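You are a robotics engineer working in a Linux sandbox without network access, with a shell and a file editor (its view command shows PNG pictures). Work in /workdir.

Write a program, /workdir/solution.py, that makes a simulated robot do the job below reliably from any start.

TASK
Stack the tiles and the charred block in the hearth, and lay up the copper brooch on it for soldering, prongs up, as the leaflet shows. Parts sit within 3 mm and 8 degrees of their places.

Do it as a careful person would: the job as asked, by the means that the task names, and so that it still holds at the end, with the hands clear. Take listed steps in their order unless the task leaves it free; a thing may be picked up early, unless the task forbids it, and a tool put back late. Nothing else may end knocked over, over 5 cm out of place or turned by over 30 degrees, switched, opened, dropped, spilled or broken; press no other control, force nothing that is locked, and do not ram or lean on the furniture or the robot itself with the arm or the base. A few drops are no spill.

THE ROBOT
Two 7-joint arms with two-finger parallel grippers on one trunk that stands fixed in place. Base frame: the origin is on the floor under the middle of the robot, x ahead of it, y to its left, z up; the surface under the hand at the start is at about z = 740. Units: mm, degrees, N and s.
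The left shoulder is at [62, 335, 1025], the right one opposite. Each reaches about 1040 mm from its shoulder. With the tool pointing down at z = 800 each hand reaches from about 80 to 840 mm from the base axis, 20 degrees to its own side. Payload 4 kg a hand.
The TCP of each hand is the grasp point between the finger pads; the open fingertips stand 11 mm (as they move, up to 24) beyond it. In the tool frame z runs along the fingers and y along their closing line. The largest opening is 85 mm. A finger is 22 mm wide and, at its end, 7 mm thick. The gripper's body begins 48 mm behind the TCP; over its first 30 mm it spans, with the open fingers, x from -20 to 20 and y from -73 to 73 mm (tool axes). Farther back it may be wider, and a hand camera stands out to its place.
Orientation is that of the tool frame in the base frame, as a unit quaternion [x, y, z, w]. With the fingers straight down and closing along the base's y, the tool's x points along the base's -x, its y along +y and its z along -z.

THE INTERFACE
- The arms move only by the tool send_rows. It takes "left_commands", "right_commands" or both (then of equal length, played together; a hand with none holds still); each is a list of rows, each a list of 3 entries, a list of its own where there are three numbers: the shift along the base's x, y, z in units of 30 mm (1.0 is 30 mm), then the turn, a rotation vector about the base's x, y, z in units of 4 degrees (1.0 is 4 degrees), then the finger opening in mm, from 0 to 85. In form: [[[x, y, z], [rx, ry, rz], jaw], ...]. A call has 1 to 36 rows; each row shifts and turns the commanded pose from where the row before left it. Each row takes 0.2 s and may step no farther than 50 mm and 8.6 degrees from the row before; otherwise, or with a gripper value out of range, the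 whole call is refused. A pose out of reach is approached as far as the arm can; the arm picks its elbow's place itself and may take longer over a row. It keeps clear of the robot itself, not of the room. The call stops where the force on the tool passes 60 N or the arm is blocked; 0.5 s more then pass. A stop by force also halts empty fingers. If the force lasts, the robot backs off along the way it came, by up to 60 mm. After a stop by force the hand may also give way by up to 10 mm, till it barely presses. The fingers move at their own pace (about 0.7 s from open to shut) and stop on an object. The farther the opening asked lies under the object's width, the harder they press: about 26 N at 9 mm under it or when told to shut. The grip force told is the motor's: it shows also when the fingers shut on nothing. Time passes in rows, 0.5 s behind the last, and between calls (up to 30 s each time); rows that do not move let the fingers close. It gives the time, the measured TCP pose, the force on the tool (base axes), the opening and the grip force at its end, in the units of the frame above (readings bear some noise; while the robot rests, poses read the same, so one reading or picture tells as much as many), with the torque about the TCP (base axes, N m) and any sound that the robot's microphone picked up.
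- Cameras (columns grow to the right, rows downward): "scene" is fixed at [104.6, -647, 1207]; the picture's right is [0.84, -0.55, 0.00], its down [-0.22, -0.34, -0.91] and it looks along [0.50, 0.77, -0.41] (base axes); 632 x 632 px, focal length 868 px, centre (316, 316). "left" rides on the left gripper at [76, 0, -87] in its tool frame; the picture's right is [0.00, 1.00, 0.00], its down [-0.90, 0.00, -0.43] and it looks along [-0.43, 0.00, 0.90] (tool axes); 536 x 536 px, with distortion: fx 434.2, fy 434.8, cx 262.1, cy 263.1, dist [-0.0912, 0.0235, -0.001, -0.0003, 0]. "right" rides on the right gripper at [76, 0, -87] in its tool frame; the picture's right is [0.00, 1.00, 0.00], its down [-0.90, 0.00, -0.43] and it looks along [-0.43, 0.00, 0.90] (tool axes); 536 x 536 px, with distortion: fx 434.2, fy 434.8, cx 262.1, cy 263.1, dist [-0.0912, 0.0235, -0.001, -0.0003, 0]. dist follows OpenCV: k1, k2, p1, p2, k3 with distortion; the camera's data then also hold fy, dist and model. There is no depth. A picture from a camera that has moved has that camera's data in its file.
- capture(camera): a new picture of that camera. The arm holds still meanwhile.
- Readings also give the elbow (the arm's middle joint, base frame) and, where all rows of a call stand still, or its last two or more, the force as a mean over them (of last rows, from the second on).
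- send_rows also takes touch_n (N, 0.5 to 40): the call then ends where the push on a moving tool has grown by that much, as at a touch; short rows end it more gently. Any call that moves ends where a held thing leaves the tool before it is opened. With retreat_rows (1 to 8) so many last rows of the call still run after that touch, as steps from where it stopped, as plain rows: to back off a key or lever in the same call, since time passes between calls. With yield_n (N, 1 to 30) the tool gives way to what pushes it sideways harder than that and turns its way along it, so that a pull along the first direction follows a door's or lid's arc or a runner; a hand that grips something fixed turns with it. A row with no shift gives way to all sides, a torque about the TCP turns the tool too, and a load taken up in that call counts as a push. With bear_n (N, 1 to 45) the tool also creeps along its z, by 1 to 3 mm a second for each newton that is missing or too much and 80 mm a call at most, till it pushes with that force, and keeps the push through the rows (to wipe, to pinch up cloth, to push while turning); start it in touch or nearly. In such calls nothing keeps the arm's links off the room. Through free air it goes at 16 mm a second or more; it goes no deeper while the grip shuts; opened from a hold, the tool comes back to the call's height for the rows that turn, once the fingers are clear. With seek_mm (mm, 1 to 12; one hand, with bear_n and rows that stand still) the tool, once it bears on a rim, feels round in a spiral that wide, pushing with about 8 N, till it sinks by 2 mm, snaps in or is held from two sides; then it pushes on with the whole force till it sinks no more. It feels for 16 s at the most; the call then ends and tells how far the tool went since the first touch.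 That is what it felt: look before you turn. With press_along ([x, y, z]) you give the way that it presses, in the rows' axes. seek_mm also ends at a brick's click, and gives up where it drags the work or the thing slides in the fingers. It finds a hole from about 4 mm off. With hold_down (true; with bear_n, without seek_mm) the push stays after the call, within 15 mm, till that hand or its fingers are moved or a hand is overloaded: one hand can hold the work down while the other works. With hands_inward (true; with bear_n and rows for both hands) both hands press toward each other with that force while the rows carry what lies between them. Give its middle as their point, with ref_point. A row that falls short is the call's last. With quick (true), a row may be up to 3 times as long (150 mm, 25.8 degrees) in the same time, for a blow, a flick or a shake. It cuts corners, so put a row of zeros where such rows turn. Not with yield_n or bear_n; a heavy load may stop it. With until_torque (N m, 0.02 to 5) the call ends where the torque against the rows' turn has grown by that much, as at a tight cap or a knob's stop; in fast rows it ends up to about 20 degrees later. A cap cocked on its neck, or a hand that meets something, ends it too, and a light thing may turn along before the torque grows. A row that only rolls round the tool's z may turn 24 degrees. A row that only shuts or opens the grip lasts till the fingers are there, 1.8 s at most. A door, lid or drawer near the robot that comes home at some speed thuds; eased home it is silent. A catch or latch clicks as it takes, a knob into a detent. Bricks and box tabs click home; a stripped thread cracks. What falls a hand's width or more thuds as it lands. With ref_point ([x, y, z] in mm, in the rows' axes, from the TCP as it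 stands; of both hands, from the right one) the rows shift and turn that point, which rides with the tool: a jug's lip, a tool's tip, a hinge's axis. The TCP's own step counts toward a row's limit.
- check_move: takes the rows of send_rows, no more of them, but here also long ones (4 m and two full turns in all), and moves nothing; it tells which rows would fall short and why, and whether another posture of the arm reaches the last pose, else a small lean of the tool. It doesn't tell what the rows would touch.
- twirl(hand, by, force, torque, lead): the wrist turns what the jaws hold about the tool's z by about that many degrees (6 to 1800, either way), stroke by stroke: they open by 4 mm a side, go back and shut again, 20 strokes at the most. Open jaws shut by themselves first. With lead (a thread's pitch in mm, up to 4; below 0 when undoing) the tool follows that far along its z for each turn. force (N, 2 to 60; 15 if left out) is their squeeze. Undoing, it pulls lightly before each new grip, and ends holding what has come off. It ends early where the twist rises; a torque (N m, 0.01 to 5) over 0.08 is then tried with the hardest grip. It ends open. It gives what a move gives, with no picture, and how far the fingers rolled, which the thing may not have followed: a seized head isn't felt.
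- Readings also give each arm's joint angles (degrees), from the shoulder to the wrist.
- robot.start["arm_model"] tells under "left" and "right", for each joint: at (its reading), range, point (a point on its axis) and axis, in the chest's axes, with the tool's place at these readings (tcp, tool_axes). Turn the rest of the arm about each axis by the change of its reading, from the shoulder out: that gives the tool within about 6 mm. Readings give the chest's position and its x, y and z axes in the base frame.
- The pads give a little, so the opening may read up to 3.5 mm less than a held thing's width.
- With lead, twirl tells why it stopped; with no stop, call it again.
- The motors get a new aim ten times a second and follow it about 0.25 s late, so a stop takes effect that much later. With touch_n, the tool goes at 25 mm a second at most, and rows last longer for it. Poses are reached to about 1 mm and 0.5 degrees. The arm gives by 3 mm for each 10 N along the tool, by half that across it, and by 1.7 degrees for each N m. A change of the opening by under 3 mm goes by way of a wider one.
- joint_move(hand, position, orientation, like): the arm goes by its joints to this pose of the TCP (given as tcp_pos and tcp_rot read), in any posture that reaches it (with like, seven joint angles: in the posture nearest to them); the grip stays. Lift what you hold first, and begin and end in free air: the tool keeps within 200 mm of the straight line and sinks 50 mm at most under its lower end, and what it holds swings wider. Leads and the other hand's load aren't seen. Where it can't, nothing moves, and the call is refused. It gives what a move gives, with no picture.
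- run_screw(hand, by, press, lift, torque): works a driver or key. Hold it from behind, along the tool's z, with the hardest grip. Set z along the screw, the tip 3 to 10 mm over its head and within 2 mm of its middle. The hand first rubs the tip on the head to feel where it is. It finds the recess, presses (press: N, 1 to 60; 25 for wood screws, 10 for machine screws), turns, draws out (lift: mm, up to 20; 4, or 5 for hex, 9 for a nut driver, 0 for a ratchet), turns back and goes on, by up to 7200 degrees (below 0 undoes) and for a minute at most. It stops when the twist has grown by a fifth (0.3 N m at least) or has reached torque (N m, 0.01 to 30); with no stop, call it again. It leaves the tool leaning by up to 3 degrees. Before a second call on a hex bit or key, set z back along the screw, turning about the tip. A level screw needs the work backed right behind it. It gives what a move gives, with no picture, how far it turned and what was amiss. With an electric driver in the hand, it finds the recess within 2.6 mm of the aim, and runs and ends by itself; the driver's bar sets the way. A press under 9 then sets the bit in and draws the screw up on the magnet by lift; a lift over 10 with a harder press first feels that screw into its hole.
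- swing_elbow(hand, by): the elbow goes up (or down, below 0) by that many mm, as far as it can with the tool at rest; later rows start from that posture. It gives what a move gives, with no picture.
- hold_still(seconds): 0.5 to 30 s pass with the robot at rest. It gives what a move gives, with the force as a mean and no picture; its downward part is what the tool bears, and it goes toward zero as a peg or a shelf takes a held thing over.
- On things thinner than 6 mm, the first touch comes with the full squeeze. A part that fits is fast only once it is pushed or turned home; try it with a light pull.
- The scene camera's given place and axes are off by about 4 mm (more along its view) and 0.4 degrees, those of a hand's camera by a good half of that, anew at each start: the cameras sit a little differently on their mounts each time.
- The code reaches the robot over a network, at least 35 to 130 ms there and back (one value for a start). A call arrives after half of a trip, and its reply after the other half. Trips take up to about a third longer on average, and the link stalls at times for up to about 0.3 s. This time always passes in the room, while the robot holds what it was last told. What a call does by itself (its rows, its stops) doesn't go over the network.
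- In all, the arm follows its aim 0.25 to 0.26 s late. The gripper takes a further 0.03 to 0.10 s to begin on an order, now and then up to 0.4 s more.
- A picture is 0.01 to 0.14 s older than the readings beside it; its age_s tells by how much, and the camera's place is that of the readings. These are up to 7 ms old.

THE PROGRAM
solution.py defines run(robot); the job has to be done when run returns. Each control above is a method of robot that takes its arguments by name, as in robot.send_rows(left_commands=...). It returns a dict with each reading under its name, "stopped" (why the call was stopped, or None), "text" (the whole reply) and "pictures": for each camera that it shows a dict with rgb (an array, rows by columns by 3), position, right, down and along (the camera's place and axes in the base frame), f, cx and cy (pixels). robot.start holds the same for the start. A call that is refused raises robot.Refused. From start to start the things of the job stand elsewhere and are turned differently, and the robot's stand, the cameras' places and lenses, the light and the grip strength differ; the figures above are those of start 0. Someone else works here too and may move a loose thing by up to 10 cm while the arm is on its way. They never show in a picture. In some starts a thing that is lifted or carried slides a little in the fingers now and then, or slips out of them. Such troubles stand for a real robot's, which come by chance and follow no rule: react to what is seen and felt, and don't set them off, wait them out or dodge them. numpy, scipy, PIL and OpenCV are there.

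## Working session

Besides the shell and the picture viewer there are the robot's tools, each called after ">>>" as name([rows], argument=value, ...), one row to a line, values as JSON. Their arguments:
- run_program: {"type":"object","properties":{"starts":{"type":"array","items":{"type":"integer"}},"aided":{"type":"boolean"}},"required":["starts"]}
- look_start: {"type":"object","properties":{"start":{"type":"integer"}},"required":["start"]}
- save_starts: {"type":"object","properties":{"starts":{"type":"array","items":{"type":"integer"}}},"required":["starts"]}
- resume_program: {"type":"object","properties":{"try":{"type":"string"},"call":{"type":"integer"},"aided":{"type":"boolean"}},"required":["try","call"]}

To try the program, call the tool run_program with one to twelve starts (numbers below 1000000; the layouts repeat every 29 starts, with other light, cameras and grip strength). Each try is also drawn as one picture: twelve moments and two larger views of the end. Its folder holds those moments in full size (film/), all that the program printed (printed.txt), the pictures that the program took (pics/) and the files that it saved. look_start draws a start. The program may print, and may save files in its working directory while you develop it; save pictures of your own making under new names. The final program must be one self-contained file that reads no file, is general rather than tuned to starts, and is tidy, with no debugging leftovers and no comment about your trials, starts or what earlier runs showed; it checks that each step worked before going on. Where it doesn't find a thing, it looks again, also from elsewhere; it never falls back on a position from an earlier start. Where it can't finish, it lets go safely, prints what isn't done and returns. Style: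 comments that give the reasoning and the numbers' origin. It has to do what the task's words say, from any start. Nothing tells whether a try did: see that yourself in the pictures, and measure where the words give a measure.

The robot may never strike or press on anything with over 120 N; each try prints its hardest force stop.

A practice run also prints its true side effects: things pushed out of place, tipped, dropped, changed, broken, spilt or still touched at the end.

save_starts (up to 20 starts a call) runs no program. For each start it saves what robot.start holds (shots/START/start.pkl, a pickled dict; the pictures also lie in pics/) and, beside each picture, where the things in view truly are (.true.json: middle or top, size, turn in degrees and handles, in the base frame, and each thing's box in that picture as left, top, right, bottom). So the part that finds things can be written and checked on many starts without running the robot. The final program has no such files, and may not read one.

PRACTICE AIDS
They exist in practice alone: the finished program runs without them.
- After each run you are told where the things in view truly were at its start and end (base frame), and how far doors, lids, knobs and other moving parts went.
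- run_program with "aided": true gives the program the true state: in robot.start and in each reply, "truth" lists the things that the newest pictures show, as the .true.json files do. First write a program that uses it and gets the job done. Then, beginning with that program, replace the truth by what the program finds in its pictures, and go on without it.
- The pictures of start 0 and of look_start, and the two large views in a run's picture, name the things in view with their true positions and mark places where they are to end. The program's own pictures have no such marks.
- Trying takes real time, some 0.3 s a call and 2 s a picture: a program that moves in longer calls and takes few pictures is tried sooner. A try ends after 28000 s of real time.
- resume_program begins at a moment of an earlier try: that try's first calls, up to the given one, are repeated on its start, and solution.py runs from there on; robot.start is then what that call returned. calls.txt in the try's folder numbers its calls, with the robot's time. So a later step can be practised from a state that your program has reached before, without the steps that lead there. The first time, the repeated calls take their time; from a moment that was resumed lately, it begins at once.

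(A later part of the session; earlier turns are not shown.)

```bash
cd /workdir; ls; ls dev src runs; wc -l src/*; cat dev/build.sh dev/sub.py dev/tr.sh dev/note.py
```

```text
__pycache__
dev
pics
runs
shots
solution.py
src
start0
view
dev:
all.pkl
base.py
build.sh
col.py
edge.py
f1.py
f2.py
f3.py
geo.py
hearth.pkl
hearths.pkl
lay.py
lib.py
mkworlds.py
mont.py
note.py
notes008.pkl
plate.pkl
sim.py
sub.py
suffix.py
tr.sh
worlds.pkl
x_survey.py

runs:
003_start0
004_start0
005_start0
006_start0
007_start1
007_start13
007_start18
007_start19
008_start0
009_start0
009_start1
009_start13
009_start19

src:
a_geometry.py
b_vision.py
c_chart.py
d_arm.py
e_job.py
  273 src/a_geometry.py
  131 src/b_vision.py
  147 src/c_chart.py
  140 src/d_arm.py
  607 src/e_job.py
 1298 total
#!/bin/bash
# build.sh [extra files...] : dev build;  build.sh final : clean build
cd /workdir
if [ "$1" == final ]; then cat src/[a-z]_*.py > solution.py; else cat src/[a-z]_*.py "$@" dev/suffix.py > solution.py; fi
python -m py_compile solution.py && wc -l solution.py
def sub(path,old,new,count=1):
    path='/workdir/src/'+{'a':'a_geometry.py','b':'b_vision.py','c':'c_chart.py','d':'d_arm.py','e':'e_job.py'}.get(path,path)
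    s=open(path).read(); assert s.count(old)>=1,(path,old); open(path,'w').write(s.replace(old,new,count))
def between(path,start,end,new):
    path='/workdir/src/'+{'a':'a_geometry.py','b':'b_vision.py','c':'c_chart.py','d':'d_arm.py','e':'e_job.py'}.get(path,path)
    s=open(path).read(); a=s.index(start); b=s.index(end,a); open(path,'w').write(s[:a]+new+s[b:])
#!/bin/bash
# tr.sh run [before] : the notes before each trouble
for r in runs/$1*; do echo "== $r"; grep -B${2:-5} TROUBLE $r/notes.txt | cut -c1-${3:-170}; done


NOTES = []
def note(tag, *args):
    log = globals().get('LOG'); n = (len(log.calls) if 'robot' in vars(log) else log.n) if log else 0
    out = []
    if args and isinstance(args[0], View):
        view, shape, T, score = args[:4]
        if globals().get('KEEP') and shape: NOTES.append((n, tag, view, shape, T, score))
        if shape: out = [shape.name[:5], np.r_[T[:3, 3], heading(T)].round(2), 's=%.2f' % score]
        args = args[4:]
    if not globals().get('QUIET'): print('%3d' % n, tag, *out, *[a.round(2) if isinstance(a, np.ndarray) else a for a in args], file=globals().get('NOTEFILE'))
```

```bash
cd /workdir; cat src/a_geometry.py src/b_vision.py
```

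```text
"""Stack the tiles and the block in the hearth and lay up the copper brooch on the block.

The leaflet's order: two tiles into the hearth's pockets, the block across them, the back
plate onto the block's pins, four tubes into the round collars, four small prong settings
into the square ones, the large prong setting into the middle.

The hand cameras chart the table from above. Each part is then measured close up by fitting
the edges of its model to the picture. The collars leave only 0.5 mm of play, less than the
cameras' mounts are off, so the held part and its seat are measured in one and the same
picture, and the depth at which the part touches tells whether it went in.

Units are mm, degrees and N. A pose is a 4 x 4 matrix in the base frame; a part's origin is
the middle of its underside.
"""
import collections
import contextlib
import functools
import itertools

import cv2
import numpy as np
from numpy.linalg import inv, norm
from scipy.optimize import least_squares
from scipy.spatial.transform import Rotation

TABLE = 740.0  # given with the task


class Trouble(Exception):
    """A step did not work; the text says what was seen or felt."""


# ---------------------------------------------------------------------------- poses

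def pose(x=0.0, y=0.0, z=0.0, yaw=0.0, pitch=0.0, roll=0.0):
    T = np.eye(4)
    T[:3, :3] = Rotation.from_euler("ZYX", [yaw, pitch, roll], degrees=True).as_matrix()
    T[:3, 3] = x, y, z
    return T


def apply(T, points):
    return points @ T[:3, :3].T + T[:3, 3]


def shifted(T, x=0.0, y=0.0, z=0.0):
    """The pose moved along the base's axes."""
    T = T.copy()
    T[:3, 3] += x, y, z
    return T


def nudged(T, step):
    """The pose moved by a shift and a rotation vector, both in its own axes."""
    D = np.eye(4)
    D[:3, :3] = Rotation.from_rotvec(step[3:], degrees=True).as_matrix()
    D[:3, 3] = step[:3]
    return T @ D


def offset(A, B):
    """The step that nudges A into B."""
    D = inv(A) @ B
    return np.r_[D[:3, 3], Rotation.from_matrix(D[:3, :3]).as_rotvec(degrees=True)]


def heading(T):
    return np.degrees(np.arctan2(T[1, 0], T[0, 0]))


def tilt(T):
    return np.degrees(np.arccos(np.clip(T[2, 2], -1, 1)))


def apart(A, B):
    """The level distance between two poses."""
    return norm(A[:2, 3] - B[:2, 3])


def wrapped(angle, period=360.0):
    return (angle + period / 2) % period - period / 2


DOWN = pose(pitch=180)  # fingers straight down, closing along y, the camera towards -x


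# ---------------------------------------------------------------------------- models

class Solid:
    """An upright box or cylinder; hollow if it has a wall, a mere mark if it has no height."""

    def __init__(self, half, z, at=(0, 0), yaw=0, wall=0, circular=False):
        self.half, self.z, self.wall, self.circular = np.ones(2) * half, z, wall, circular
        self.frame = pose(*at, yaw=yaw)
        self.local = inv(self.frame)

    def holds(self, points, margin=0.02):
        p = apply(self.local, points)
        order = 2 if self.circular else np.inf
        inside = norm(p[:, :2] / (self.half + margin), order, axis=1) < 1
        if self.wall:
            inside &= norm(p[:, :2] / (self.half - self.wall - margin), order, axis=1) > 1
        return inside & (p[:, 2] > self.z[0]) & (p[:, 2] < self.z[1])

    def crossing(self, p, d, half):
        """Where the rays p + t d enter and leave the outline, as values of t."""
        p, d = p[:, :2] / half, d[:, :2] / half
        if not self.circular:
            a, b = (-1 - p) / d, (1 - p) / d
            return np.minimum(a, b).max(1), np.maximum(a, b).min(1)
        a, b = (d * d).sum(1), (p * d).sum(1)
        root = np.sqrt(np.maximum(b * b - a * ((p * p).sum(1) - 1), 0))
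        return (-b - root) / a, (-b + root) / a

    def hides(self, points, eye, skin=0.08):
        """Which points the solid hides; the skin lets points on its own surface be seen."""
        if self.z[0] == self.z[1]:
            return np.zeros(len(points), bool)
        p = apply(self.local, points)
        d = apply(self.local, eye) - p + 1e-7
        a, b = (self.z[0] + skin - p[:, 2]) / d[:, 2], (self.z[1] - skin - p[:, 2]) / d[:, 2]
        enter, leave = self.crossing(p, d, self.half - skin)
        enter = np.maximum(np.maximum(enter, np.minimum(a, b)), 0)
        leave = np.minimum(np.minimum(leave, np.maximum(a, b)), 1)
        if not self.wall:
            return enter < leave
        first, last = self.crossing(p, d, self.half - self.wall + skin)
        return (enter < leave) & ((enter < first) | (leave > last))

    def rims(self, step):
        """Points and tangents along the level edges."""
        found = []
        for half in [self.half, self.half - self.wall][:2 if self.wall else 1]:
            if self.circular:
                a = spaced(0, 2 * np.pi, min(step / half[0], 1.0))
                xy, along = np.c_[np.cos(a), np.sin(a)], np.c_[-np.sin(a), np.cos(a)]
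            else:
                u, v = (spaced(-1, 1, step / h) for h in half)
                xy = np.array([(k, s) for k in u for s in (-1, 1)]
                              + [(s, k) for k in v for s in (-1, 1)])
                along = np.repeat(np.eye(2), [2 * len(u), 2 * len(v)], axis=0)
            for z in {self.z[0] + 0.01, self.z[1] - 0.01} if self.z[0] < self.z[1] else self.z[:1]:
                found.append(np.c_[xy * half, np.full(len(xy), z), along, np.zeros(len(xy))])
        return self.placed(np.vstack(found))

    def uprights(self, step, eye):
        """Points and tangents along a box's corners, or a cylinder's sides as the eye sees them."""
        corners = np.array(list(itertools.product((-1, 1), repeat=2)))
        if self.circular:
            x, y, _ = apply(self.local, eye)
            a = np.arctan2(y, x) + np.array([-1, 1]) * np.arccos(
                min(1, self.half[0] / np.hypot(x, y + 1e-9)))
            corners = np.c_[np.cos(a), np.sin(a)]
        found = [(*c * self.half, z, 0, 0, 1) for c in corners for z in spaced(*self.z, step)]
        return self.placed(np.reshape(found, (-1, 6)))

    def placed(self, edges):
        return np.c_[apply(self.frame, edges[:, :3]), edges[:, 3:] @ self.frame[:3, :3].T]


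def spaced(low, high, step):
    """The middles of equal pieces, about one step long, between low and high."""
    count = int(np.ceil((high - low) / step))
    return low + (np.arange(count) + 0.5) * (high - low) / max(count, 1)


class Shape:
    """A kind of thing, made of solids whose edges are sampled each `step` mm.

    It looks the same after each turn by `period` about its z. `usual` is how well its edges
    agree with a picture of it: thin and dull ones show less.
    """

    def __init__(self, name, solids, step, period=180, usual=0.8):
        self.name, self.solids, self.step = name, solids, step
        self.period, self.usual = period, usual
        self.rims = np.vstack([self.exposed(s, s.rims(step)) for s in solids])
        self.half, self.height = abs(self.rims[:, :2]).max(0), self.rims[:, 2].max()
        self.hull = Solid(self.half + 0.5, (self.rims[:, 2].min() - 0.5, self.height + 0.5))

    def exposed(self, solid, edges):
        """Drops the edges that lie within another solid, or flush in its face."""
        for other in self.solids:
            if other is not solid:
                edges = edges[~other.holds(edges[:, :3])]
        return edges

    def hides(self, points, eye):
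        hidden = self.hull.hides(points, eye)
        if hidden.any():
            hidden[hidden] = np.any([s.hides(points[hidden], eye) for s in self.solids], axis=0)
        return hidden

    def edges(self, eye):
        """Points and tangents (n x 6) of the edges that face the eye."""
        edges = np.vstack([self.rims] + [s.uprights(self.step, eye) for s in self.solids])
        return edges[~self.hides(edges[:, :3], eye)]


# All sizes below were measured in close pictures of the things.
HEARTH_FLOOR, PLATE_FLOOR = 4.0, 2.0
MARK = (PLATE_FLOOR + 0.1,) * 2  # of a hole in the plate only the upper edge shows
POCKETS, PINS = (-33.0, 33.0), (-16.0, 16.0)
# The eight outer seats lie on a 31 mm ring, each turned outward: round, square, round, ...
RING = [pose(yaw=22.5 + 45 * k) @ pose(31.0) for k in range(8)]


def hearth_solids():
    solids = [Solid((95.8, 67.8), (0, HEARTH_FLOOR))]
    solids += [Solid((29.5, 54.5), (HEARTH_FLOOR, 8), (x, 0), wall=3) for x in POCKETS]
    for end in (-1, 1):
        solids.append(Solid((1.75, 33.7), (HEARTH_FLOOR, 26.3), (83.15 * end, 0)))
        for side in (-1, 1):
            solids.append(Solid((5.45, 1.75), (HEARTH_FLOOR, 26.3), (75.95 * end, 31.95 * side)))
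            solids.append(Solid(3.7, (5.4, 5.4), (84.2 * end, 56.1 * side), circular=True))
    return solids


def plate_solids():
    solids = [Solid(26, (0, PLATE_FLOOR), circular=True),
              Solid(10.6, (PLATE_FLOOR, 10), wall=1.1), Solid(6.9, MARK)]
    for k, seat in enumerate(RING):
        at = seat[:2, 3]
        solids += [Solid(10.2, (0, PLATE_FLOOR), at, circular=True),
                   Solid(3.77, MARK, at, circular=True),
                   Solid(7.5, (PLATE_FLOOR, 6), at, heading(seat), wall=1.0) if k % 2 else
                   Solid(8.1, (PLATE_FLOOR, 5.8), at, wall=1.2, circular=True)]
    return solids


def prong_solids(half, bands, top):
    """Two square bands, joined by a prong in each corner."""
    corners = itertools.product((1 - half, half - 1), repeat=2)
    return ([Solid(half, band, wall=0.92) for band in bands]
            + [Solid(0.95, (0, top), corner, circular=True) for corner in corners])


HEARTH = Shape("hearth", hearth_solids(), 3.0, usual=0.65)
TILE = Shape("tile", [Solid((49.8, 24.7), (0, 14.8))], 2.0)
BLOCK = Shape("block", [Solid((79.8, 28.7), (0, 23))]
              + [Solid(1.45, (23, 29.5), (x, 0), circular=True) for x in PINS], 2.0)
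PIN_HOLES = Shape("pin holes", [Solid(2.25, MARK, (x, 0), circular=True) for x in PINS], 0.4)
PLATE = Shape("back plate", plate_solids() + PIN_HOLES.solids, 2.0)
TUBE = Shape("tube setting", [Solid(6.2, (0, 14), wall=1.0, circular=True)], 1.0, 15, 0.85)
SMALL = Shape("small prong setting", prong_solids(6, [(0, 5.1), (9.2, 12.3)], 16.6), 1.0, 90, 0.6)
LARGE = Shape("large prong setting", prong_solids(9, [(0, 8), (14, 18.8)], 26), 1.3, 90, 0.65)
SETTINGS = (TUBE, SMALL, LARGE)
# The wide open fingers' rubber faces and backing plates, in the tool frame.
PADS = Shape("pads", [Solid((10.9, half), (-26.8, 9.5), (0, side * y)) for side in (-1, 1)
                      for y, half in ((43.3, 0.8), (46.5, 2.4))], 1.5, usual=0.65)


def fingertip(width):
    """How far the fingertips stand beyond the TCP: they swing on 57 mm links (felt by touch)."""
    return np.sqrt(57.15 ** 2 - (width / 2 - 5) ** 2) - 32.6


def finger_solids(width):
    """Both fingers in the tool frame: the pad, the link behind it, and the knuckle above."""
    tip, solids = fingertip(width), []
    for half_x, thick, start, end in ((11, 7, 0, 40), (9, 14.5, 7, 42),
                                      (18, max(32, 60 - width / 2), 42, tip + 48)):
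        solids += [Solid((half_x, thick / 2), (tip - end, tip - start),
                         (0, side * (width + thick) / 2)) for side in (-1, 1)]
    return solids


class Thing:
    """Something on the table. A setting seen only from afar has no shape yet."""

    def __init__(self, shape, T, measured=False):
        self.shape, self.T, self.measured = shape, T, measured


# ---------------------------------------------------------------------------- pictures

def camera_pose(picture):
    T = np.eye(4)
    axes = np.c_[picture["right"], picture["down"], picture["along"]]
    T[:3, :3], T[:3, 3] = Rotation.from_matrix(axes).as_matrix(), picture["position"]
    return T


def sample(image, uv):
    uv = uv.astype(np.float32)
    return cv2.remap(image, uv[..., 0], uv[..., 1], cv2.INTER_LINEAR,
                     borderMode=cv2.BORDER_REPLICATE)


def root(weight, floor):
    """Scales a pose's misfit to units of its error, which the models' own faults keep over a floor."""
    return np.linalg.cholesky(inv(inv(weight + 1e-6 * np.eye(6)) + np.diag(np.square(floor)))).T


class View:
    """One picture, with the camera's pose and the fingers that stand in it."""

    def __init__(self, picture, T, fingers):
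        self.T, self.fingers, self.rgb = T, fingers, picture["rgb"].astype(np.float32)
        self.focal = np.array([picture["f"], picture.get("fy", picture["f"])])
        self.centre = np.array([picture["cx"], picture["cy"]])
        self.dist = picture.get("dist", (0,) * 5)
        # The square root evens out the grain between dark and bright places.
        self.smooth = cv2.GaussianBlur(np.sqrt(self.rgb + 4), (0, 0), 0.7)
        gx, gy = (cv2.Sobel(self.smooth, -1, *d, scale=1 / 8) for d in ((1, 0), (0, 1)))
        xx, xy, yy = (gx * gx).sum(2), (gx * gy).sum(2), (gy * gy).sum(2)
        # Edge direction as a doubled angle, so that dark-to-bright equals bright-to-dark.
        # Its length nears 1 where an edge stands well out of the picture's usual texture.
        self.texture = float(np.median(xx + yy))
        self.slant = np.dstack([xx - yy, 2 * xy]) / (xx + yy + 4 * self.texture)[..., None]

    def project(self, points):
        q = apply(inv(self.T), points)
        xy = np.clip(q[..., :2] / np.maximum(q[..., 2:], 1), -1.2, 1.2)  # the lens model's range
        x, y = xy[..., 0], xy[..., 1]
        r = x * x + y * y
        k1, k2, p1, p2, k3 = self.dist
        gain = 1 + r * (k1 + r * (k2 + r * k3))
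        return np.stack([x * gain + 2 * p1 * x * y + p2 * (r + 2 * x * x),
                         y * gain + 2 * p2 * x * y + p1 * (r + 2 * y * y)],
                        axis=-1) * self.focal + self.centre

    def shows(self, points, others=(), fingers=True):
        """Which points lie in the picture, and behind neither a finger nor one of the others."""
        uv = self.project(points)
        seen = ((uv > 3) & (uv < np.array(self.rgb.shape[1::-1]) - 4)).all(1)
        for thing in [self.fingers] * fingers + list(others):
            local = inv(thing.T)
            seen[seen] = ~thing.shape.hides(apply(local, points[seen]), apply(local, self.T[:3, 3]))
        return seen

    def edges(self, shape, T, others):
        """The shape's edge points in view (in its own axes), their pixels and normals."""
        edges = shape.edges(apply(inv(T), self.T[:3, 3]))
        edges = edges[self.shows(apply(T, edges[:, :3]), others, shape is not PADS)]
        uv = self.project(apply(T, edges[:, :3]))
        along = self.project(apply(T, edges[:, :3] + 0.05 * edges[:, 3:])) - uv
        return edges[:, :3], uv, along[:, ::-1] * (-1, 1) / (norm(along, axis=1)[:, None] + 1e-9)

    def agreement(self, uv, normals):
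        """1 if the picture has edges at these pixels that run as the normals say; 0 by chance."""
        doubled = np.c_[normals[:, 0] ** 2 - normals[:, 1] ** 2, 2 * normals.prod(1)]
        return (sample(self.slant, uv) * doubled).sum(-1).mean(-1)

    def scan(self, shape, poses, reach, others=(), axes=np.eye(3)[:2]):
        """Slides each pose by up to `reach` along two axes; gives (score, pose), the best first."""
        found = []
        for T in poses:
            points, uv, normals = self.edges(shape, T, others)
            if len(points) < 20:
                continue
            few = slice(None, None, 1 + len(points) // 400)
            points, uv, normals = apply(T, points[few]), uv[few], normals[few]
            slope = np.stack([self.project(points + axis) - uv for axis in axes])
            pixel = 1 / norm(slope, axis=2).mean(1)
            best = np.zeros(2)
            for span, stride in ((np.full(2, reach), 1.5 * pixel), (pixel, 0.5 * pixel)):
                grid = best + np.array(list(itertools.product(
                    *(np.arange(-s, s + d / 2, d) for s, d in zip(span, stride)))))
                scores = self.agreement(uv + np.tensordot(grid, slope, 1), normals)
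                best = grid[scores.argmax()]
            found.append((scores.max() / shape.usual, shifted(T, *best @ axes)))
        return sorted(found, key=lambda f: -f[0])

    def nearest_edges(self, uv, normals, window):
        """How far along each normal the picture's edge lies (to a part of a pixel), how strong."""
        k = np.arange(-window - 1, window + 1.01, 0.5)
        line = uv[:, None] + normals[:, None] * k[:, None]
        aside = (normals[:, ::-1] * (-1, 1))[:, None]
        profile = sum(sample(self.smooth, line + j * aside) for j in (-1, 0, 1)) / 3
        slope = norm(profile[:, 2:] - profile[:, :-2], axis=2)
        before, here, after, k = slope[:, :-2], slope[:, 1:-1], slope[:, 2:], k[2:-2]
        peaks = here * ((here > before) & (here >= after)) * np.exp(-1.4 * (k / window) ** 2)
        best = np.arange(len(uv)), peaks.argmax(1)
        bend = np.minimum(before[best] - 2 * here[best] + after[best], -1e-6)
        found = peaks[best] > 0
        return found * (k[best[1]] + (before[best] - after[best]) / bend / 4), found * here[best]

    def fit(self, shape, T, spread, others=(), prior=None):
        """Pulls the model's edges onto the picture's.

        `spread` is how far the pose may lie from `prior` (else from T), as a step in its own
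        axes. Gives the score, the pose, and the weight (6 x 6) that the picture lends to it.
        """
        prior, stiffness = T if prior is None else prior, np.diag(1 / np.square(spread))
        for window in (2.5, 2.0, 1.5, 1.5):
            points, uv, normals = self.edges(shape, T, others)
            if len(points) < 20:
                return 0.0, T, np.zeros((6, 6))
            miss, strength = self.nearest_edges(uv, normals, window)
            J = np.stack([((self.project(apply(nudged(T, d), points)) - uv) * normals).sum(1) / 0.01
                          for d in 0.01 * np.eye(6)], axis=1)
            trust = np.minimum(strength / (np.median(strength) + 1e-6), 1.5)
            step = np.zeros(6)
            for _ in range(5):
                # Neighbouring points err alike, so each counts as good to 1 px only.
                weights = trust / (1 + (4 * (J @ step - miss) / window) ** 2)
                weight = J.T @ (J * weights[:, None])
                step = np.linalg.solve(weight + stiffness,
                                       J.T @ (weights * miss) + stiffness @ offset(T, prior))
            T = nudged(T, step)
        uv = self.project(apply(T, points))
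        return float(self.agreement(uv[None], normals)[0]) / shape.usual, T, weight
```

```bash
cd /workdir; cat src/c_chart.py src/d_arm.py
```

```text
# ---------------------------------------------------------------------------- the chart

CELL = 2.0
CORNER = np.array([290.0, -560.0])  # the chart covers all of the table that the arms reach
GRID = np.dstack(np.meshgrid(np.arange(CORNER[0], 1060, CELL), np.arange(CORNER[1], 800, CELL),
                             indexing="ij"))


def grown(mask, by):
    """The mask or heights widened by so many mm; narrowed if that is below 0."""
    disc = cv2.getStructuringElement(cv2.MORPH_ELLIPSE, (2 * round(abs(by) / CELL) + 1,) * 2)
    return (cv2.dilate if by > 0 else cv2.erode)(mask.astype(np.float32), disc).astype(mask.dtype)


def blobs(mask):
    """The connected pieces of a mask, the largest first."""
    count, labels, stats, _ = cv2.connectedComponentsWithStats(mask.astype(np.uint8))
    order = sorted(range(1, count), key=lambda k: -stats[k, cv2.CC_STAT_AREA])
    return (labels == k for k in order)


def behind(pale):
    """All that lies in or behind a large pale area, bridging the 130 mm wide prints on it."""
    card = np.zeros(pale.shape, np.uint8)
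    for piece in blobs(grown(grown(pale, -2), 6)):
        if piece.sum() * CELL ** 2 < 2500:
            break
        card[grown(piece, -4)] = 1
    card = cv2.morphologyEx(card, cv2.MORPH_CLOSE, np.ones((1, int(130 / CELL)), np.uint8))
    return np.cumsum(card, axis=0) > 0


def footprint(shape, T, grid, margin=0.0):
    """Which of these level places the shape covers."""
    xy = abs((grid - T[:2, 3]) @ T[:2, :2])
    if shape in (PLATE, TUBE):
        return norm(xy, axis=-1) < shape.half[0] + margin
    return (xy < shape.half + margin).all(-1)


def colours(view, others):
    """What one view shows in the chart's cells: a mask for each colour, and the cells it sees."""
    # At half a tile's height, the things' sides smear out as much one way as the other.
    points = np.dstack([GRID, np.full(GRID.shape[:2], TABLE + 7)])
    seen = grown(view.shows(points.reshape(-1, 3), others).reshape(GRID.shape[:2]), -4)
    r, g, b = np.moveaxis(sample(np.log(cv2.GaussianBlur(view.rgb, (0, 0), 0.8) + 6),
                                 view.project(points)), 2, 0)
    # The table fills most of the near half. Colours relative to it are free of the camera's
    # cast: redness is 0.03 on card and walls, 0.04 on char, 0.06 on steel, over 0.2 on copper.
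    table = seen & (GRID[..., 0] < 740)
    red, yellow, light = (c - np.median(c[table]) for c in (r - g, g - b, g))
    gold = yellow > np.maximum(red, 0) + 0.22
    copper = (red > 0.16) & ~gold
    tint = cv2.GaussianBlur(np.minimum(red, 0.06), (0, 0), 1.5)
    grey = (tint > 0.017) & ~copper & ~gold
    card = behind(seen & ~copper & ~gold & (light > 0.2) & (light + 15 * tint > 0.7))
    return seen, {"card": card, "copper": copper, "gold": gold, "steel": grey,
                  "char": grey & (light < -0.45), "other": copper | (red < -0.08)}


def best_match(image, shape):
    """Where the shape's footprint best fits the image: (score, pose); 1 is a perfect fit."""
    size = int(norm(shape.half) / CELL) + 6
    patch = np.dstack(np.mgrid[-size:size + 1, -size:size + 1]) * CELL
    best = (0.0, None)
    for yaw in [0] if shape is PLATE else range(0, 180, 5):
        inside, wide = (footprint(shape, pose(yaw=yaw), patch, margin) for margin in (0, 8))
        rim = wide & ~inside
        score = cv2.filter2D(image, -1, inside / inside.sum() - 0.7 * rim / rim.sum(),
                             borderType=cv2.BORDER_CONSTANT)
        cell = np.unravel_index(score.argmax(), score.shape)
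        if score[cell] > best[0]:
            best = score[cell], pose(*GRID[cell], TABLE, yaw)
    return best


def chart(views, wanted, known):
    """Looks for the wanted large things and for settings, leaving out the known things.

    Gives what it found, the heights of all else that stands on the table, and the y of the wall
    at the table's left end (else of the chart's end).
    """
    seen, masks = zip(*(colours(view, known) for view in views))

    def vote(name, voters):
        ayes = sum(voter & mask[name] for voter, mask in zip(voters, masks))
        return (ayes / np.maximum(sum(voters), 1)).astype(np.float32)

    # A leaflet hides different ground in each view; only its foot is the same in all.
    leaflet = behind(vote("card", seen) > 0.65)
    bare = [s & ~grown(mask["card"] | leaflet, 4) for s, mask in zip(seen, masks)]
    share = {name: vote(name, bare) for name in masks[0]}
    for thing in known:
        for image in share.values():
            image[footprint(thing.shape, thing.T, GRID, 4)] = 0
    colour = {HEARTH: "steel", BLOCK: "char", TILE: "copper", PLATE: "copper"}
    found, wanted = [], list(wanted)
    while wanted:  # the best match first, since a tile half fits the plate and the plate a tile
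        score, T, shape = max((best_match(share[colour[shape]], shape) + (shape,)
                               for shape in set(wanted)), key=lambda match: match[0])
        if score < 0.45:
            break
        wanted.remove(shape)
        found.append(Thing(shape, T))
        for image in share.values():
            image[footprint(shape, T, GRID, 8)] = 0
    for piece in blobs(share["copper"] > 0.5):
        cells = GRID[piece]
        if len(cells) * CELL ** 2 < 50:
            break
        sides = cv2.minAreaRect(cells.astype(np.float32))[1]
        if min(sides) < 32 and max(sides) < 50:  # the large setting, smeared; a jar is wider
            found.append(Thing(None, pose(*cells.mean(0), TABLE)))
            share["other"][grown(piece, 6)] = 0
    # Leaflets rise by 1.6 mm for each mm behind their foot; gold parts are flat; jars are 55 mm.
    heights = 1.6 * CELL * np.cumsum(grown(leaflet, 4), axis=0)
    heights = np.maximum(heights, 12.0 * (share["gold"] > 0.5))
    heights = np.maximum(heights, 55.0 * grown(grown(share["other"] > 0.5, -4), 12))
    # The wall has the card's tint from its foot outward: in over half of each column's cells,
    # against under a tenth on the table.
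    counted = (sum(seen) > 0) & ~leaflet
    for thing in known + found:
        counted &= ~footprint(thing.shape or LARGE, thing.T, GRID, 8)
    tinted = (vote("steel", seen) * counted).sum(0) / np.maximum(counted.sum(0), 1)
    wall = GRID[0, ::-1, 1][np.cumsum(tinted[::-1] - 0.3).argmax()]
    return found, heights.astype(np.float32), wall


def relief(ground, things):
    """Heights over the table: the ground with these things on it."""
    heights = ground.copy()
    corners = np.array(list(itertools.product((-1, 1), (-1, 1), (0, 1))))
    boxes = [apply(thing.T @ s.frame, corners * (*s.half, s.z[1] - s.z[0]) + (0, 0, s.z[0]))
             for thing in things for s in (thing.shape or LARGE).solids]
    for box in sorted(boxes, key=lambda box: box[:, 2].max()):
        cells = np.round((box[:, 1::-1] - CORNER[::-1]) / CELL).astype(np.int32)
        cv2.fillConvexPoly(heights, cv2.convexHull(cells), float(box[:, 2].max() - TABLE))
    return np.maximum(heights, ground)


def clearance(points, heights):
    """How high the lowest of the points stands over what lies under it."""
    i, j = np.clip(np.round((points[:, :2] - CORNER) / CELL).astype(int),
                   0, np.array(heights.shape) - 1).T
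    return (points[:, 2] - TABLE - heights[i, j]).min()


# ---------------------------------------------------------------------------- one arm

WRIST = 309.5   # from the wrist's middle to the TCP, by the arm model
REACH = 722.0   # shoulder to wrist: 735 fully stretched, less a reserve for corrections
OPEN = 85.0


def swing_and_spin(T):
    """Splits a tool pose's turn into its lean from straight down and its spin about itself."""
    axis = np.cross((0, 0, -1), T[:3, 2])
    swing = axis / (norm(axis) + 1e-9) * np.degrees(np.arccos(np.clip(-T[2, 2], -1, 1)))
    return swing, heading(nudged(np.eye(4), np.r_[0, 0, 0, -swing]) @ T @ DOWN)


@functools.lru_cache(None)
def hand_points(width):
    """Points on the hand's outline in the tool frame: palm, body, camera, plug, wrist."""
    solids = finger_solids(width) + [
        Solid((20, 73), (-78, -48)), Solid(40, (-200, -78), circular=True),
        Solid((36, 18), (-120, -72), (68, 0)), Solid((10, 20), (-120, -65), (-40, 0)),
        Solid((40, 48), (-168, -138), (40, 0)), Solid(48, (-WRIST, -200), circular=True)]
    far = np.array([1e3, 0, 0])
    return np.vstack([edges for s in solids for edges in (s.rims(6), s.uprights(6, far))])[:, :3]


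class Arm:
    """Moves one arm by absolute poses, and takes its camera's pictures."""

    def __init__(self, robot, name):
        self.robot, self.name, self.side = robot, name, 1 if name == "left" else -1
        self.reading, self.jaw = robot.start, OPEN
        self.shoulder = np.array([62.0, 335.0 * self.side, 1025.0])
        self.mounts = [inv(self.read_pose()) @ camera_pose(robot.start["pictures"][name])]
        self.mount = self.mounts[0]  # the camera in the tool frame, as the pictures give it
        self.askew = np.zeros(6)     # how the camera really sits, as a step from that
        self.bias = np.eye(4)        # from the tool's reading to its pose
        self.wall = np.inf           # the y that the hand must stay short of
        self.held = None             # the part in the fingers
        self.grip = None             # its pose in the tool frame

    def read_pose(self):
        T = np.eye(4)
        T[:3, :3] = Rotation.from_quat(self.reading[self.name + "_tcp_rot"]).as_matrix()
        T[:3, 3] = self.reading[self.name + "_tcp_pos"]
        return T

    @property
    def tool(self):
        return self.read_pose() @ self.bias

    @property
    def width(self):
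        return float(np.clip(self.reading[self.name + "_width"], 0, OPEN))

    def holds(self):
        """Whether the part is still there: else the fingers have shut by 9 mm more."""
        return bool(self.held) and self.width > self.jaw + 4

    def look(self):
        picture = self.robot.capture(camera=self.name)["pictures"][self.name]
        camera = camera_pose(picture)
        # The tool's reading wanders by up to 1 mm with the posture, the camera's given pose does
        # not. So the first pictures fix the mount, and then each picture corrects the reading.
        if len(self.mounts) < 5:
            self.mounts.append(inv(self.read_pose()) @ camera)
            first = self.mounts[0]
            self.mount = nudged(first, np.mean([offset(first, m) for m in self.mounts], axis=0))
        self.bias = inv(self.read_pose()) @ camera @ inv(self.mount)
        fingers = Thing(Shape("fingers", finger_solids(self.width), 30), self.tool)
        return View(picture, nudged(camera, self.askew), fingers)

    def stretch(self, T):
        """The line from the shoulder to the wrist."""
        return T[:3, 3] - WRIST * T[:3, 2] - self.shoulder

    def twist(self, T):
        """About how far the last joint stands from its inner stop (0), in -30..330."""
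        across = np.cross(self.stretch(T), T[:3, 2])
        return (self.side * np.degrees(np.arctan2(-across @ T[:3, 0], across @ T[:3, 1]))
                + 30) % 360 - 30

    def reaches(self, T):
        """Whether the arm is long enough, with room in the last joint and in the wrist's bend."""
        line = self.stretch(T)
        return (260 < norm(line[:2]) and norm(line) < REACH and 25 < self.twist(T) < 300
                and line @ T[:3, 2] > np.cos(np.radians(112)) * norm(line) and self.beyond(T) == 0)

    def beyond(self, T):
        """By how much the hand comes nearer to the wall than 25 mm."""
        return max(0, (hand_points(OPEN) @ T[1, :3]).max() + T[1, 3] + 25 - self.wall)

    def between(self, A, B, step):
        """Poses from A (left out) to B, spinning the way round that the last joint allows."""
        (swing_a, spin_a), (swing_b, spin_b) = swing_and_spin(A), swing_and_spin(B)
        spin = self.side * (self.twist(B) - self.twist(A))
        spin += wrapped(spin_b - spin_a - spin)
        turn = abs(spin) + norm(swing_b - swing_a)
        count = int(max(1, np.ceil(norm(B[:3, 3] - A[:3, 3]) / step), np.ceil(turn / 8)))
        return [nudged(pose(*A[:3, 3] + k * (B[:3, 3] - A[:3, 3])),
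                       np.r_[0, 0, 0, swing_a + k * (swing_b - swing_a)])
                @ pose(yaw=spin_a + k * spin) @ DOWN for k in np.arange(1, count + 1) / count]

    def rows(self, poses, step):
        path = [self.tool]
        for T in poses:
            path += self.between(path[-1], T, step)
        return [[list((B[:3, 3] - A[:3, 3]) / 30),
                 list(Rotation.from_matrix(B[:3, :3] @ A[:3, :3].T).as_rotvec(degrees=True) / 4),
                 self.jaw] for A, B in zip(path, path[1:])]

    def send(self, rows, **options):
        """Plays the rows; tells why they were cut short, if they were."""
        # The elbow swings out as the hand spins, so it is looked after each 64 degrees.
        count = 8 if 4 * sum(norm(row[1]) for row in rows) > 64 else 36
        for first in range(0, len(rows), count):
            self.reading = self.robot.send_rows(
                **{self.name + "_commands": rows[first:first + count]}, **options)
            if self.reading["stopped"]:
                return self.reading["stopped"]
            if not options:
                self.raise_elbow()
        return None

    def raise_elbow(self):
        """Keeps the elbow over the arm's own line, since a wall may stand beside the table."""
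        out = self.side * (self.reading[self.name + "_elbow"][1] - self.shoulder[1])
        if out > max(0, self.side * self.stretch(self.tool)[1]) + 70:
            note('elbow', self.name, self.reading[self.name + "_elbow"])
            with contextlib.suppress(self.robot.Refused):
                self.reading = self.robot.swing_elbow(hand=self.name, by=150)
            note('elbow now', self.reading[self.name + "_elbow"], self.reading[self.name + "_joint angles"])

    def move(self, *poses, step=45, **options):
        return self.send(self.rows(poses, step), **options)

    def set_jaw(self, opening):
        self.jaw = float(np.clip(opening, 0, OPEN))
        self.send([[[0, 0, 0], [0, 0, 0], self.jaw]] * 2)
```

```bash
cd /workdir; sed -n 1,330p src/e_job.py
```

```text
# ---------------------------------------------------------------------------- holds and seats

Fitting = collections.namedtuple("Fitting", [
    "parent", "seats",  # what the part goes onto, and its poses on that
    "width",            # across the fingers, which close along the part's y
    "tips",             # how high over the part's underside the fingertips clear the seat's rim
    "gap",              # the room for each finger to open in, at the seat
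    "rim",              # how high above the seat the part catches if it misses
    "play"])            # how far it may be off and still go in

# A way to pick a part: its frame is turned about its z, the hold is the tool's pose in that frame.
Way = collections.namedtuple("Way", "cost arm turn hold skew")


def turned(seats, turns=(0, 180)):
    return [seat @ pose(yaw=turn) for seat in seats for turn in turns]


# On the ring the fingers close along the radius, where the neighbours leave room; on the plate
# they take the middle collar across the pins' line.
RING_SEATS = [shifted(seat, z=PLATE_FLOOR) for seat in turned(RING, (90,))]
FITTINGS = {
    TILE: Fitting(HEARTH, turned(pose(x, 0, HEARTH_FLOOR, 90) for x in POCKETS),
                  width=49.6, tips=7.0, gap=3.0, rim=4.0, play=1.2),
    BLOCK: Fitting(HEARTH, turned([pose(z=HEARTH_FLOOR + 15)]),
                   width=57.6, tips=8.0, gap=6.0, rim=7.5, play=1.0),
    PLATE: Fitting(BLOCK, turned([pose(z=23)]), width=21.2, tips=3.8, gap=1.7, rim=8.0, play=0.8),
    TUBE: Fitting(PLATE, turned(RING_SEATS[0::2]),
                  width=12.5, tips=6.7, gap=2.2, rim=4.0, play=0.6),
    SMALL: Fitting(PLATE, turned(RING_SEATS[1::2]),
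                   width=12.0, tips=6.7, gap=2.2, rim=4.0, play=0.6),
    LARGE: Fitting(PLATE, turned([pose(z=PLATE_FLOOR)], range(0, 360, 90)),
                   width=18.0, tips=12.0, gap=2.0, rim=8.0, play=0.6),
}
STEPS = [TILE] * 2 + [BLOCK, PLATE] + [TUBE] * 4 + [SMALL] * 4 + [LARGE]  # the leaflet's order
SLIGHT = (0, -5, 5, -10, 10, -15, 15)  # the leans with which the fingers still fit in at a seat
PAD = 11.0                             # half a finger's width
# Scores are near 1 for a thing that is there and under 0.35 by chance. Between the fingers or
# before other copper, a part shows fewer of its edges.
CLEAR, DIM = 0.6, 0.45


def grasp(shape, pitch=0.0):
    """The hold on an upright part, leaning by `pitch` about the closing line."""
    fitting = FITTINGS[shape]
    # A leaning pad's lower corner must clear the seat's rim; else just the table or the plate.
    corner = fitting.tips if pitch in SLIGHT else 1.8 + (PLATE_FLOOR if shape is PLATE else 0)
    height = max(fitting.tips, corner + PAD * abs(np.sin(np.radians(pitch))))
    return pose(z=height, pitch=pitch) @ DOWN @ pose(z=-fingertip(fitting.width))


def opening(shape, skew=0.0):
    """The opening with which the fingers go down beside a loose part."""
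    fitting, angle = FITTINGS[shape], np.radians(abs(skew))
    room = fitting.gap if shape is PLATE else 4.5
    return fitting.width / np.cos(angle) + 2 * PAD * np.tan(angle) + 2 * room


def sliding(T):
    """The spread, in its own axes, of a thing that can only slide and turn on a level face."""
    vertical = abs(T[2, :3]) > 0.7
    return np.r_[np.where(vertical, 0.15, 3), np.where(vertical, 5, 0.1)]


def standing_poses(shape):
    return [pose(yaw=turn) for turn in ([0] if shape is TUBE else np.arange(0, 90, 7.5))]


def fallen_poses(shape):
    """A setting on its side or on its head, over the point under its middle."""
    lying = pose(z=shape.half[0], pitch=90) @ pose(z=-shape.height / 2)
    poses = [pose(yaw=turn) @ lying for turn in np.arange(0, 180 if shape is TUBE else 360, 7.5)]
    if shape is not TUBE:
        poses += [T @ pose(z=shape.height, pitch=180) for T in standing_poses(shape)]
    return poses


def middle(thing):
    return apply(thing.T, np.array([0, 0, (thing.shape or SMALL).height / 2]))


# ---------------------------------------------------------------------------- the job

class Job:
    def __init__(self, robot):
        self.arms = [Arm(robot, "left"), Arm(robot, "right")]
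        self.busy = None   # the arm that is out over the table
        self.loose = []    # the parts that are not yet in place
        self.stack = []    # the hearth and the parts that are in place
        self.ground = np.zeros(GRID.shape[:2], np.float32)  # the heights of all else
        self.table = TABLE
        self.surveys = 0

    def placed(self, shape):
        return [thing for thing in self.stack if thing.shape is shape]

    def undone(self):
        """The leaflet's steps that are still to do."""
        steps = list(STEPS)
        for thing in self.stack[1:]:
            steps.remove(thing.shape)
        return steps

    def others(self, *but):
        """The known things that may stand in a camera's way."""
        return [thing for thing in self.stack + self.loose if thing.measured and thing not in but]

    def heights(self, margin, *but):
        things = [thing for thing in self.stack + self.loose if thing not in but]
        return grown(relief(self.ground, things), margin)

    # ------------------------------------------------------------------ moving about

    def travel(self, arm, goal):
        """Takes the hand to the goal, over all that stands on the way."""
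        if self.busy not in (None, arm):
            self.park(self.busy)
        self.busy = arm
        points = np.vstack([hand_points(round(arm.width)), hand_points(round(arm.jaw))])
        if arm.held:
            points = np.vstack([points, apply(arm.grip, arm.held.shape.rims[:, :3])])
        # Any loose thing may have been moved, so the way leads over the tallest (31 mm) anywhere.
        heights = np.maximum(self.heights(16, arm.held), 28)
        path = [arm.tool] + arm.between(arm.tool, goal, 25)
        path = [shifted(T, y=-arm.beyond(T)) for T in path[:-1]] + [goal]
        lifts = np.array([max(0, 9 - clearance(apply(T, points), heights)) for T in path])
        steps = np.arange(len(path))
        lifts = (lifts - 18 * abs(steps[:, None] - steps)).max(1)  # ramps, not steps
        stopped = arm.move(*(shifted(T, z=lift) for T, lift in zip(path, lifts)),
                           step=32 if arm.held else 45)
        if not stopped and lifts[-1] > 0.5:
            stopped = arm.move(goal, step=5, touch_n=3)
        if stopped:
            note('STOP', arm.tool[:3, 3], goal[:3, 3], arm.width, arm.reading[arm.name + '_contact_force'])
            raise Trouble(f"the {arm.name} hand was {stopped.split(';')[0]}")
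        if norm(offset(arm.tool, goal)) > 10:
            note('SHORT', arm.tool[:3, 3], goal[:3, 3], offset(arm.tool, goal), arm.reading[arm.name + "_joint angles"])
            raise Trouble(f"the {arm.name} arm fell short of its goal")

    def park(self, arm):
        self.travel(arm, pose(380, 330 * arm.side, TABLE + 340, 60 * arm.side) @ DOWN)
        self.busy = None

    def viewpoints(self, arm, point, distance):
        """Tool poses whose camera looks at the point from 20 to 45 degrees off the vertical."""
        heights, found = self.heights(16), []
        for pitch, yaw in itertools.product((0, -10, -20, 45, 55), range(0, 360, 15)):
            turn = pose(yaw=yaw, pitch=pitch) @ DOWN
            camera = turn @ arm.mount
            T = shifted(turn, *point - distance * camera[:3, 2] - camera[:3, 3])
            if arm.reaches(T) and clearance(apply(T, hand_points(OPEN)), heights) > 20:
                found.append(T)
        return found

    def effort(self, arm, T):
        """A rough cost of going there, in mm of travel."""
        return (apart(arm.tool, T) + abs(arm.twist(T) - arm.twist(arm.tool))
                + 3 * tilt(T @ DOWN) + 300 * (self.busy not in (None, arm)))

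    def look_at(self, point, distance, unlike=()):
        """A picture of the point from the handiest side, or from another than in these views."""
        def cost(arm, T):
            along = (T @ arm.mount)[:3, 2]
            return self.effort(arm, T) - 1500 * min(
                [0.6] + [norm(along - view.T[:3, 2]) for view in unlike])

        choices = [(arm, T) for arm in self.arms for T in self.viewpoints(arm, point, distance)]
        if not choices:
            raise Trouble(f"no camera can be brought over {point.round()}")
        arm, T = min(choices, key=lambda choice: cost(*choice))
        arm.jaw = OPEN
        self.travel(arm, T)
        return arm.look()

    # ------------------------------------------------------------------ finding things

    def survey(self):
        """Charts the table from 320 mm above it, over the leaflet's top; each time from elsewhere."""
        views, aside = [], (0, 45, -30)[self.surveys % 3]
        self.surveys += 1
        for arm in sorted(self.arms, key=lambda arm: arm is not self.busy):
            arm.jaw = OPEN
            for x, y, yaw in ((430, 110, 5), (600, 110, 10), (600, 330, 35), (430, 330, 35)):
                self.travel(arm, pose(x, (y + aside) * arm.side, TABLE + 320,
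                                      (yaw + aside / 6) * arm.side) @ DOWN)
                views.append(arm.look())
        self.busy = None  # both hands now stand high and apart
        wanted = [shape for shape in self.undone() if shape not in SETTINGS]
        found, self.ground, wall = chart(views, wanted + [HEARTH] * (not self.stack), self.stack)
        self.arms[0].wall = max(wall, 480)  # the hand has just been that far
        note('wall', wall)
        self.stack += [thing for thing in found if thing.shape is HEARTH]
        self.loose = [thing for thing in found if thing.shape is not HEARTH]
        for thing in self.loose:
            thing.T[2, 3] = self.table
        note('survey', [((t.shape.name[:5] if t.shape else '?'), *t.T[:2, 3].round().astype(int).tolist()) for t in found])

    def look_around(self, arm, point):
        """Pictures of the point from as different sides as the arm can reach."""
        poses, views = [], []
        for distance in (290, 200, 270, 190):
            choices = self.viewpoints(arm, point, distance)
            if choices:
                poses.append(max(choices, key=lambda T: min(
                    (norm(T[:3, :3] - U[:3, :3]) for U in poses), default=-self.effort(arm, T))))
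                self.travel(arm, poses[-1])
                views.append(arm.look())
        return views

    def calibrate(self):
        """Finds the hearth's exact pose together with how each camera really sits."""
        hearth = self.stack[0]
        self.arms[0].askew = self.arms[1].askew = np.zeros(6)
        taken = [(k, view, view.T) for k in (1, 0)
                 for view in self.look_around(self.arms[k], hearth.T[:3, 3])]
        x = np.r_[np.zeros(12), hearth.T[:3, 3], heading(hearth.T)]

        def camera(x, k, given):
            return nudged(given, x[6 * k:6 * k + 6])

        def misfit(x):
            # The task gives the mounts' errors: about 2.5 mm and 0.25 degrees.
            return np.concatenate(
                [scale @ offset(seen, inv(camera(x, k, given))
                                @ (view.fingers.T if shape is PADS else pose(*x[12:])))
                 for k, view, given, shape, seen, scale in sightings]
                + [x[:12] / np.tile(np.repeat((2.5, 0.25), 3), 2), [x[14] - TABLE]])

        # The pads fix the near range, where the grasps take place. They come first, since the
        # hearth's many parallel edges are easily taken for one another.
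        for shapes in ([PADS], [PADS, HEARTH], [PADS, HEARTH]):
            sightings = []
            for (k, view, given), shape in itertools.product(taken, shapes):
                view.T = camera(x, k, given)
                if shape is PADS:
                    guesses = [view.fingers.T @ pose(z=z) for z in range(-8, 9)]
                    best = view.scan(PADS, guesses, 6, axes=view.fingers.T[:3, :2].T)
                    spread, floor = (3, 3, 3, 0.2, 0.2, 0.2), (0.5, 0.2, 0.8, 2, 2, 1)
                else:
                    guesses = [pose(*x[12:]) @ pose(yaw=turn) for turn in np.arange(-4, 4.1, 0.8)]
                    best = view.scan(HEARTH, guesses, 10)
                    spread, floor = (4, 4, 4, 1, 1, 2), (0.2, 0.2, 0.4, 0.2, 0.2, 0.05)
                score, T, weight = view.fit(shape, best[0][1], spread) if best else (0, 0, 0)
                note('calib', view, shape, T, score)
                if score > CLEAR:
                    sightings.append((k, view, given, shape, inv(view.T) @ T, root(weight, floor)))
            x = least_squares(misfit, x, loss="soft_l1", f_scale=2.0).x
            note('calibrated', x, 'rms', np.sqrt(np.mean(misfit(x) ** 2)).round(2))
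        if sum(sighting[3] is HEARTH for sighting in sightings) < 3:
            self.stack = []
            raise Trouble("the hearth could not be measured")
        self.arms[0].askew, self.arms[1].askew = x[:6], x[6:12]
        hearth.T, hearth.measured, self.table = pose(*x[12:]), True, x[14]

    def identify(self, view, thing):
        """Tells a charted thing's kind and exact pose from a close picture, if it can."""
        others = self.others(thing)

        def matches(shape, poses):
            # The chart is good to about a tenth of a thing's length.
            best = view.scan(shape, [thing.T @ T for T in poses], max(8, shape.half[0] / 4.5), others)[:2]
            return [view.fit(shape, T, sliding(T), others)[:2] + (shape,) for _, T in best]

        if thing.shape:
            turns = range(0, 90, 2) if thing.shape is PLATE else np.arange(-9, 9.1, 0.75)
            found = matches(thing.shape, [pose(yaw=turn) for turn in turns])
        else:
            found = [match for shape in SETTINGS for match in matches(shape, standing_poses(shape))]
            if all(score < 0.95 for score, _, _ in found):
                found += [match for shape in SETTINGS for match in matches(shape, fallen_poses(shape))]
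        score, T, shape = max(found, key=lambda match: match[0], default=(0, None, None))
        note('identify', view, shape, T, score, [(f[2].name[:3], round(f[0], 2)) for f in found][::2], 'FALLEN' * bool(shape and tilt(T) > 30))
        if score < CLEAR:
            return False
        if shape is PLATE:  # only its two holes tell one quarter turn from the next
            holes = view.scan(PIN_HOLES, turned([T], (0, 90)), 0.4, [Thing(PLATE, T)])
            note('holes', [round(float(h[0]), 2) for h in holes])
            if not holes or holes[0][0] < CLEAR:
                return False
            T = T @ pose(yaw=offset(T, holes[0][1])[5])
        thing.shape, thing.T, thing.measured = shape, T, True
        return True

    def inspect(self, thing):
        """Takes close looks at a charted thing, and at the settings that show beside it."""
        views = []
        while not thing.measured and len(views) < 2:
            distance = 160 if thing.shape in (None, PLATE) else 230
            views.append(self.look_at(middle(thing), distance, views))
            self.identify(views[-1], thing)
        if not thing.measured:  # whatever it is, it stays in the way
            self.loose.remove(thing)
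            self.ground = relief(self.ground, [thing])
        for other in self.loose:
            around = other.T[:3, 3] + 25 * np.r_[np.eye(3), -np.eye(3)[:2]]
            if (other.shape is None and norm(other.T[:3, 3] - views[-1].T[:3, 3]) < 210
                    and views[-1].shows(around, self.others()).all()):
                self.identify(views[-1], other)

    def find(self, shape):
        """The loose parts of this kind, the nearest to the hearth first; inspects as it goes."""
        offered = []
        while True:
            left = [thing for thing in self.loose if thing not in offered
                    and (thing.shape is shape or (thing.shape is None and shape in SETTINGS))]
            if not left:
                return
            thing = min(left, key=lambda t: (not t.measured, apart(t.T, self.stack[0].T)))
            if thing.measured:
                offered.append(thing)
                yield thing
            else:
                self.inspect(thing)

    def remeasure(self, view, thing, reach, spread, turns=(0,), least=DIM):
        """Fits a known thing anew; tells whether it is still about there."""
        others, score, T = self.others(thing), 0, thing.T
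        guesses = [nudged(thing.T, np.r_[0, 0, 0, turn * thing.T[2, :3]]) for turn in turns]
        for _, T in view.scan(thing.shape, guesses, reach, others)[:1]:
            score, T, _ = view.fit(thing.shape, T, spread, others, prior=thing.T)
        note('remeasure', view, thing.shape, T, score, offset(thing.T, T))
        if score > least:
            thing.T = T
        return score > least

    # ------------------------------------------------------------------ planning

    def ways(self, part, holds, skews=(0,), turns=None):
```

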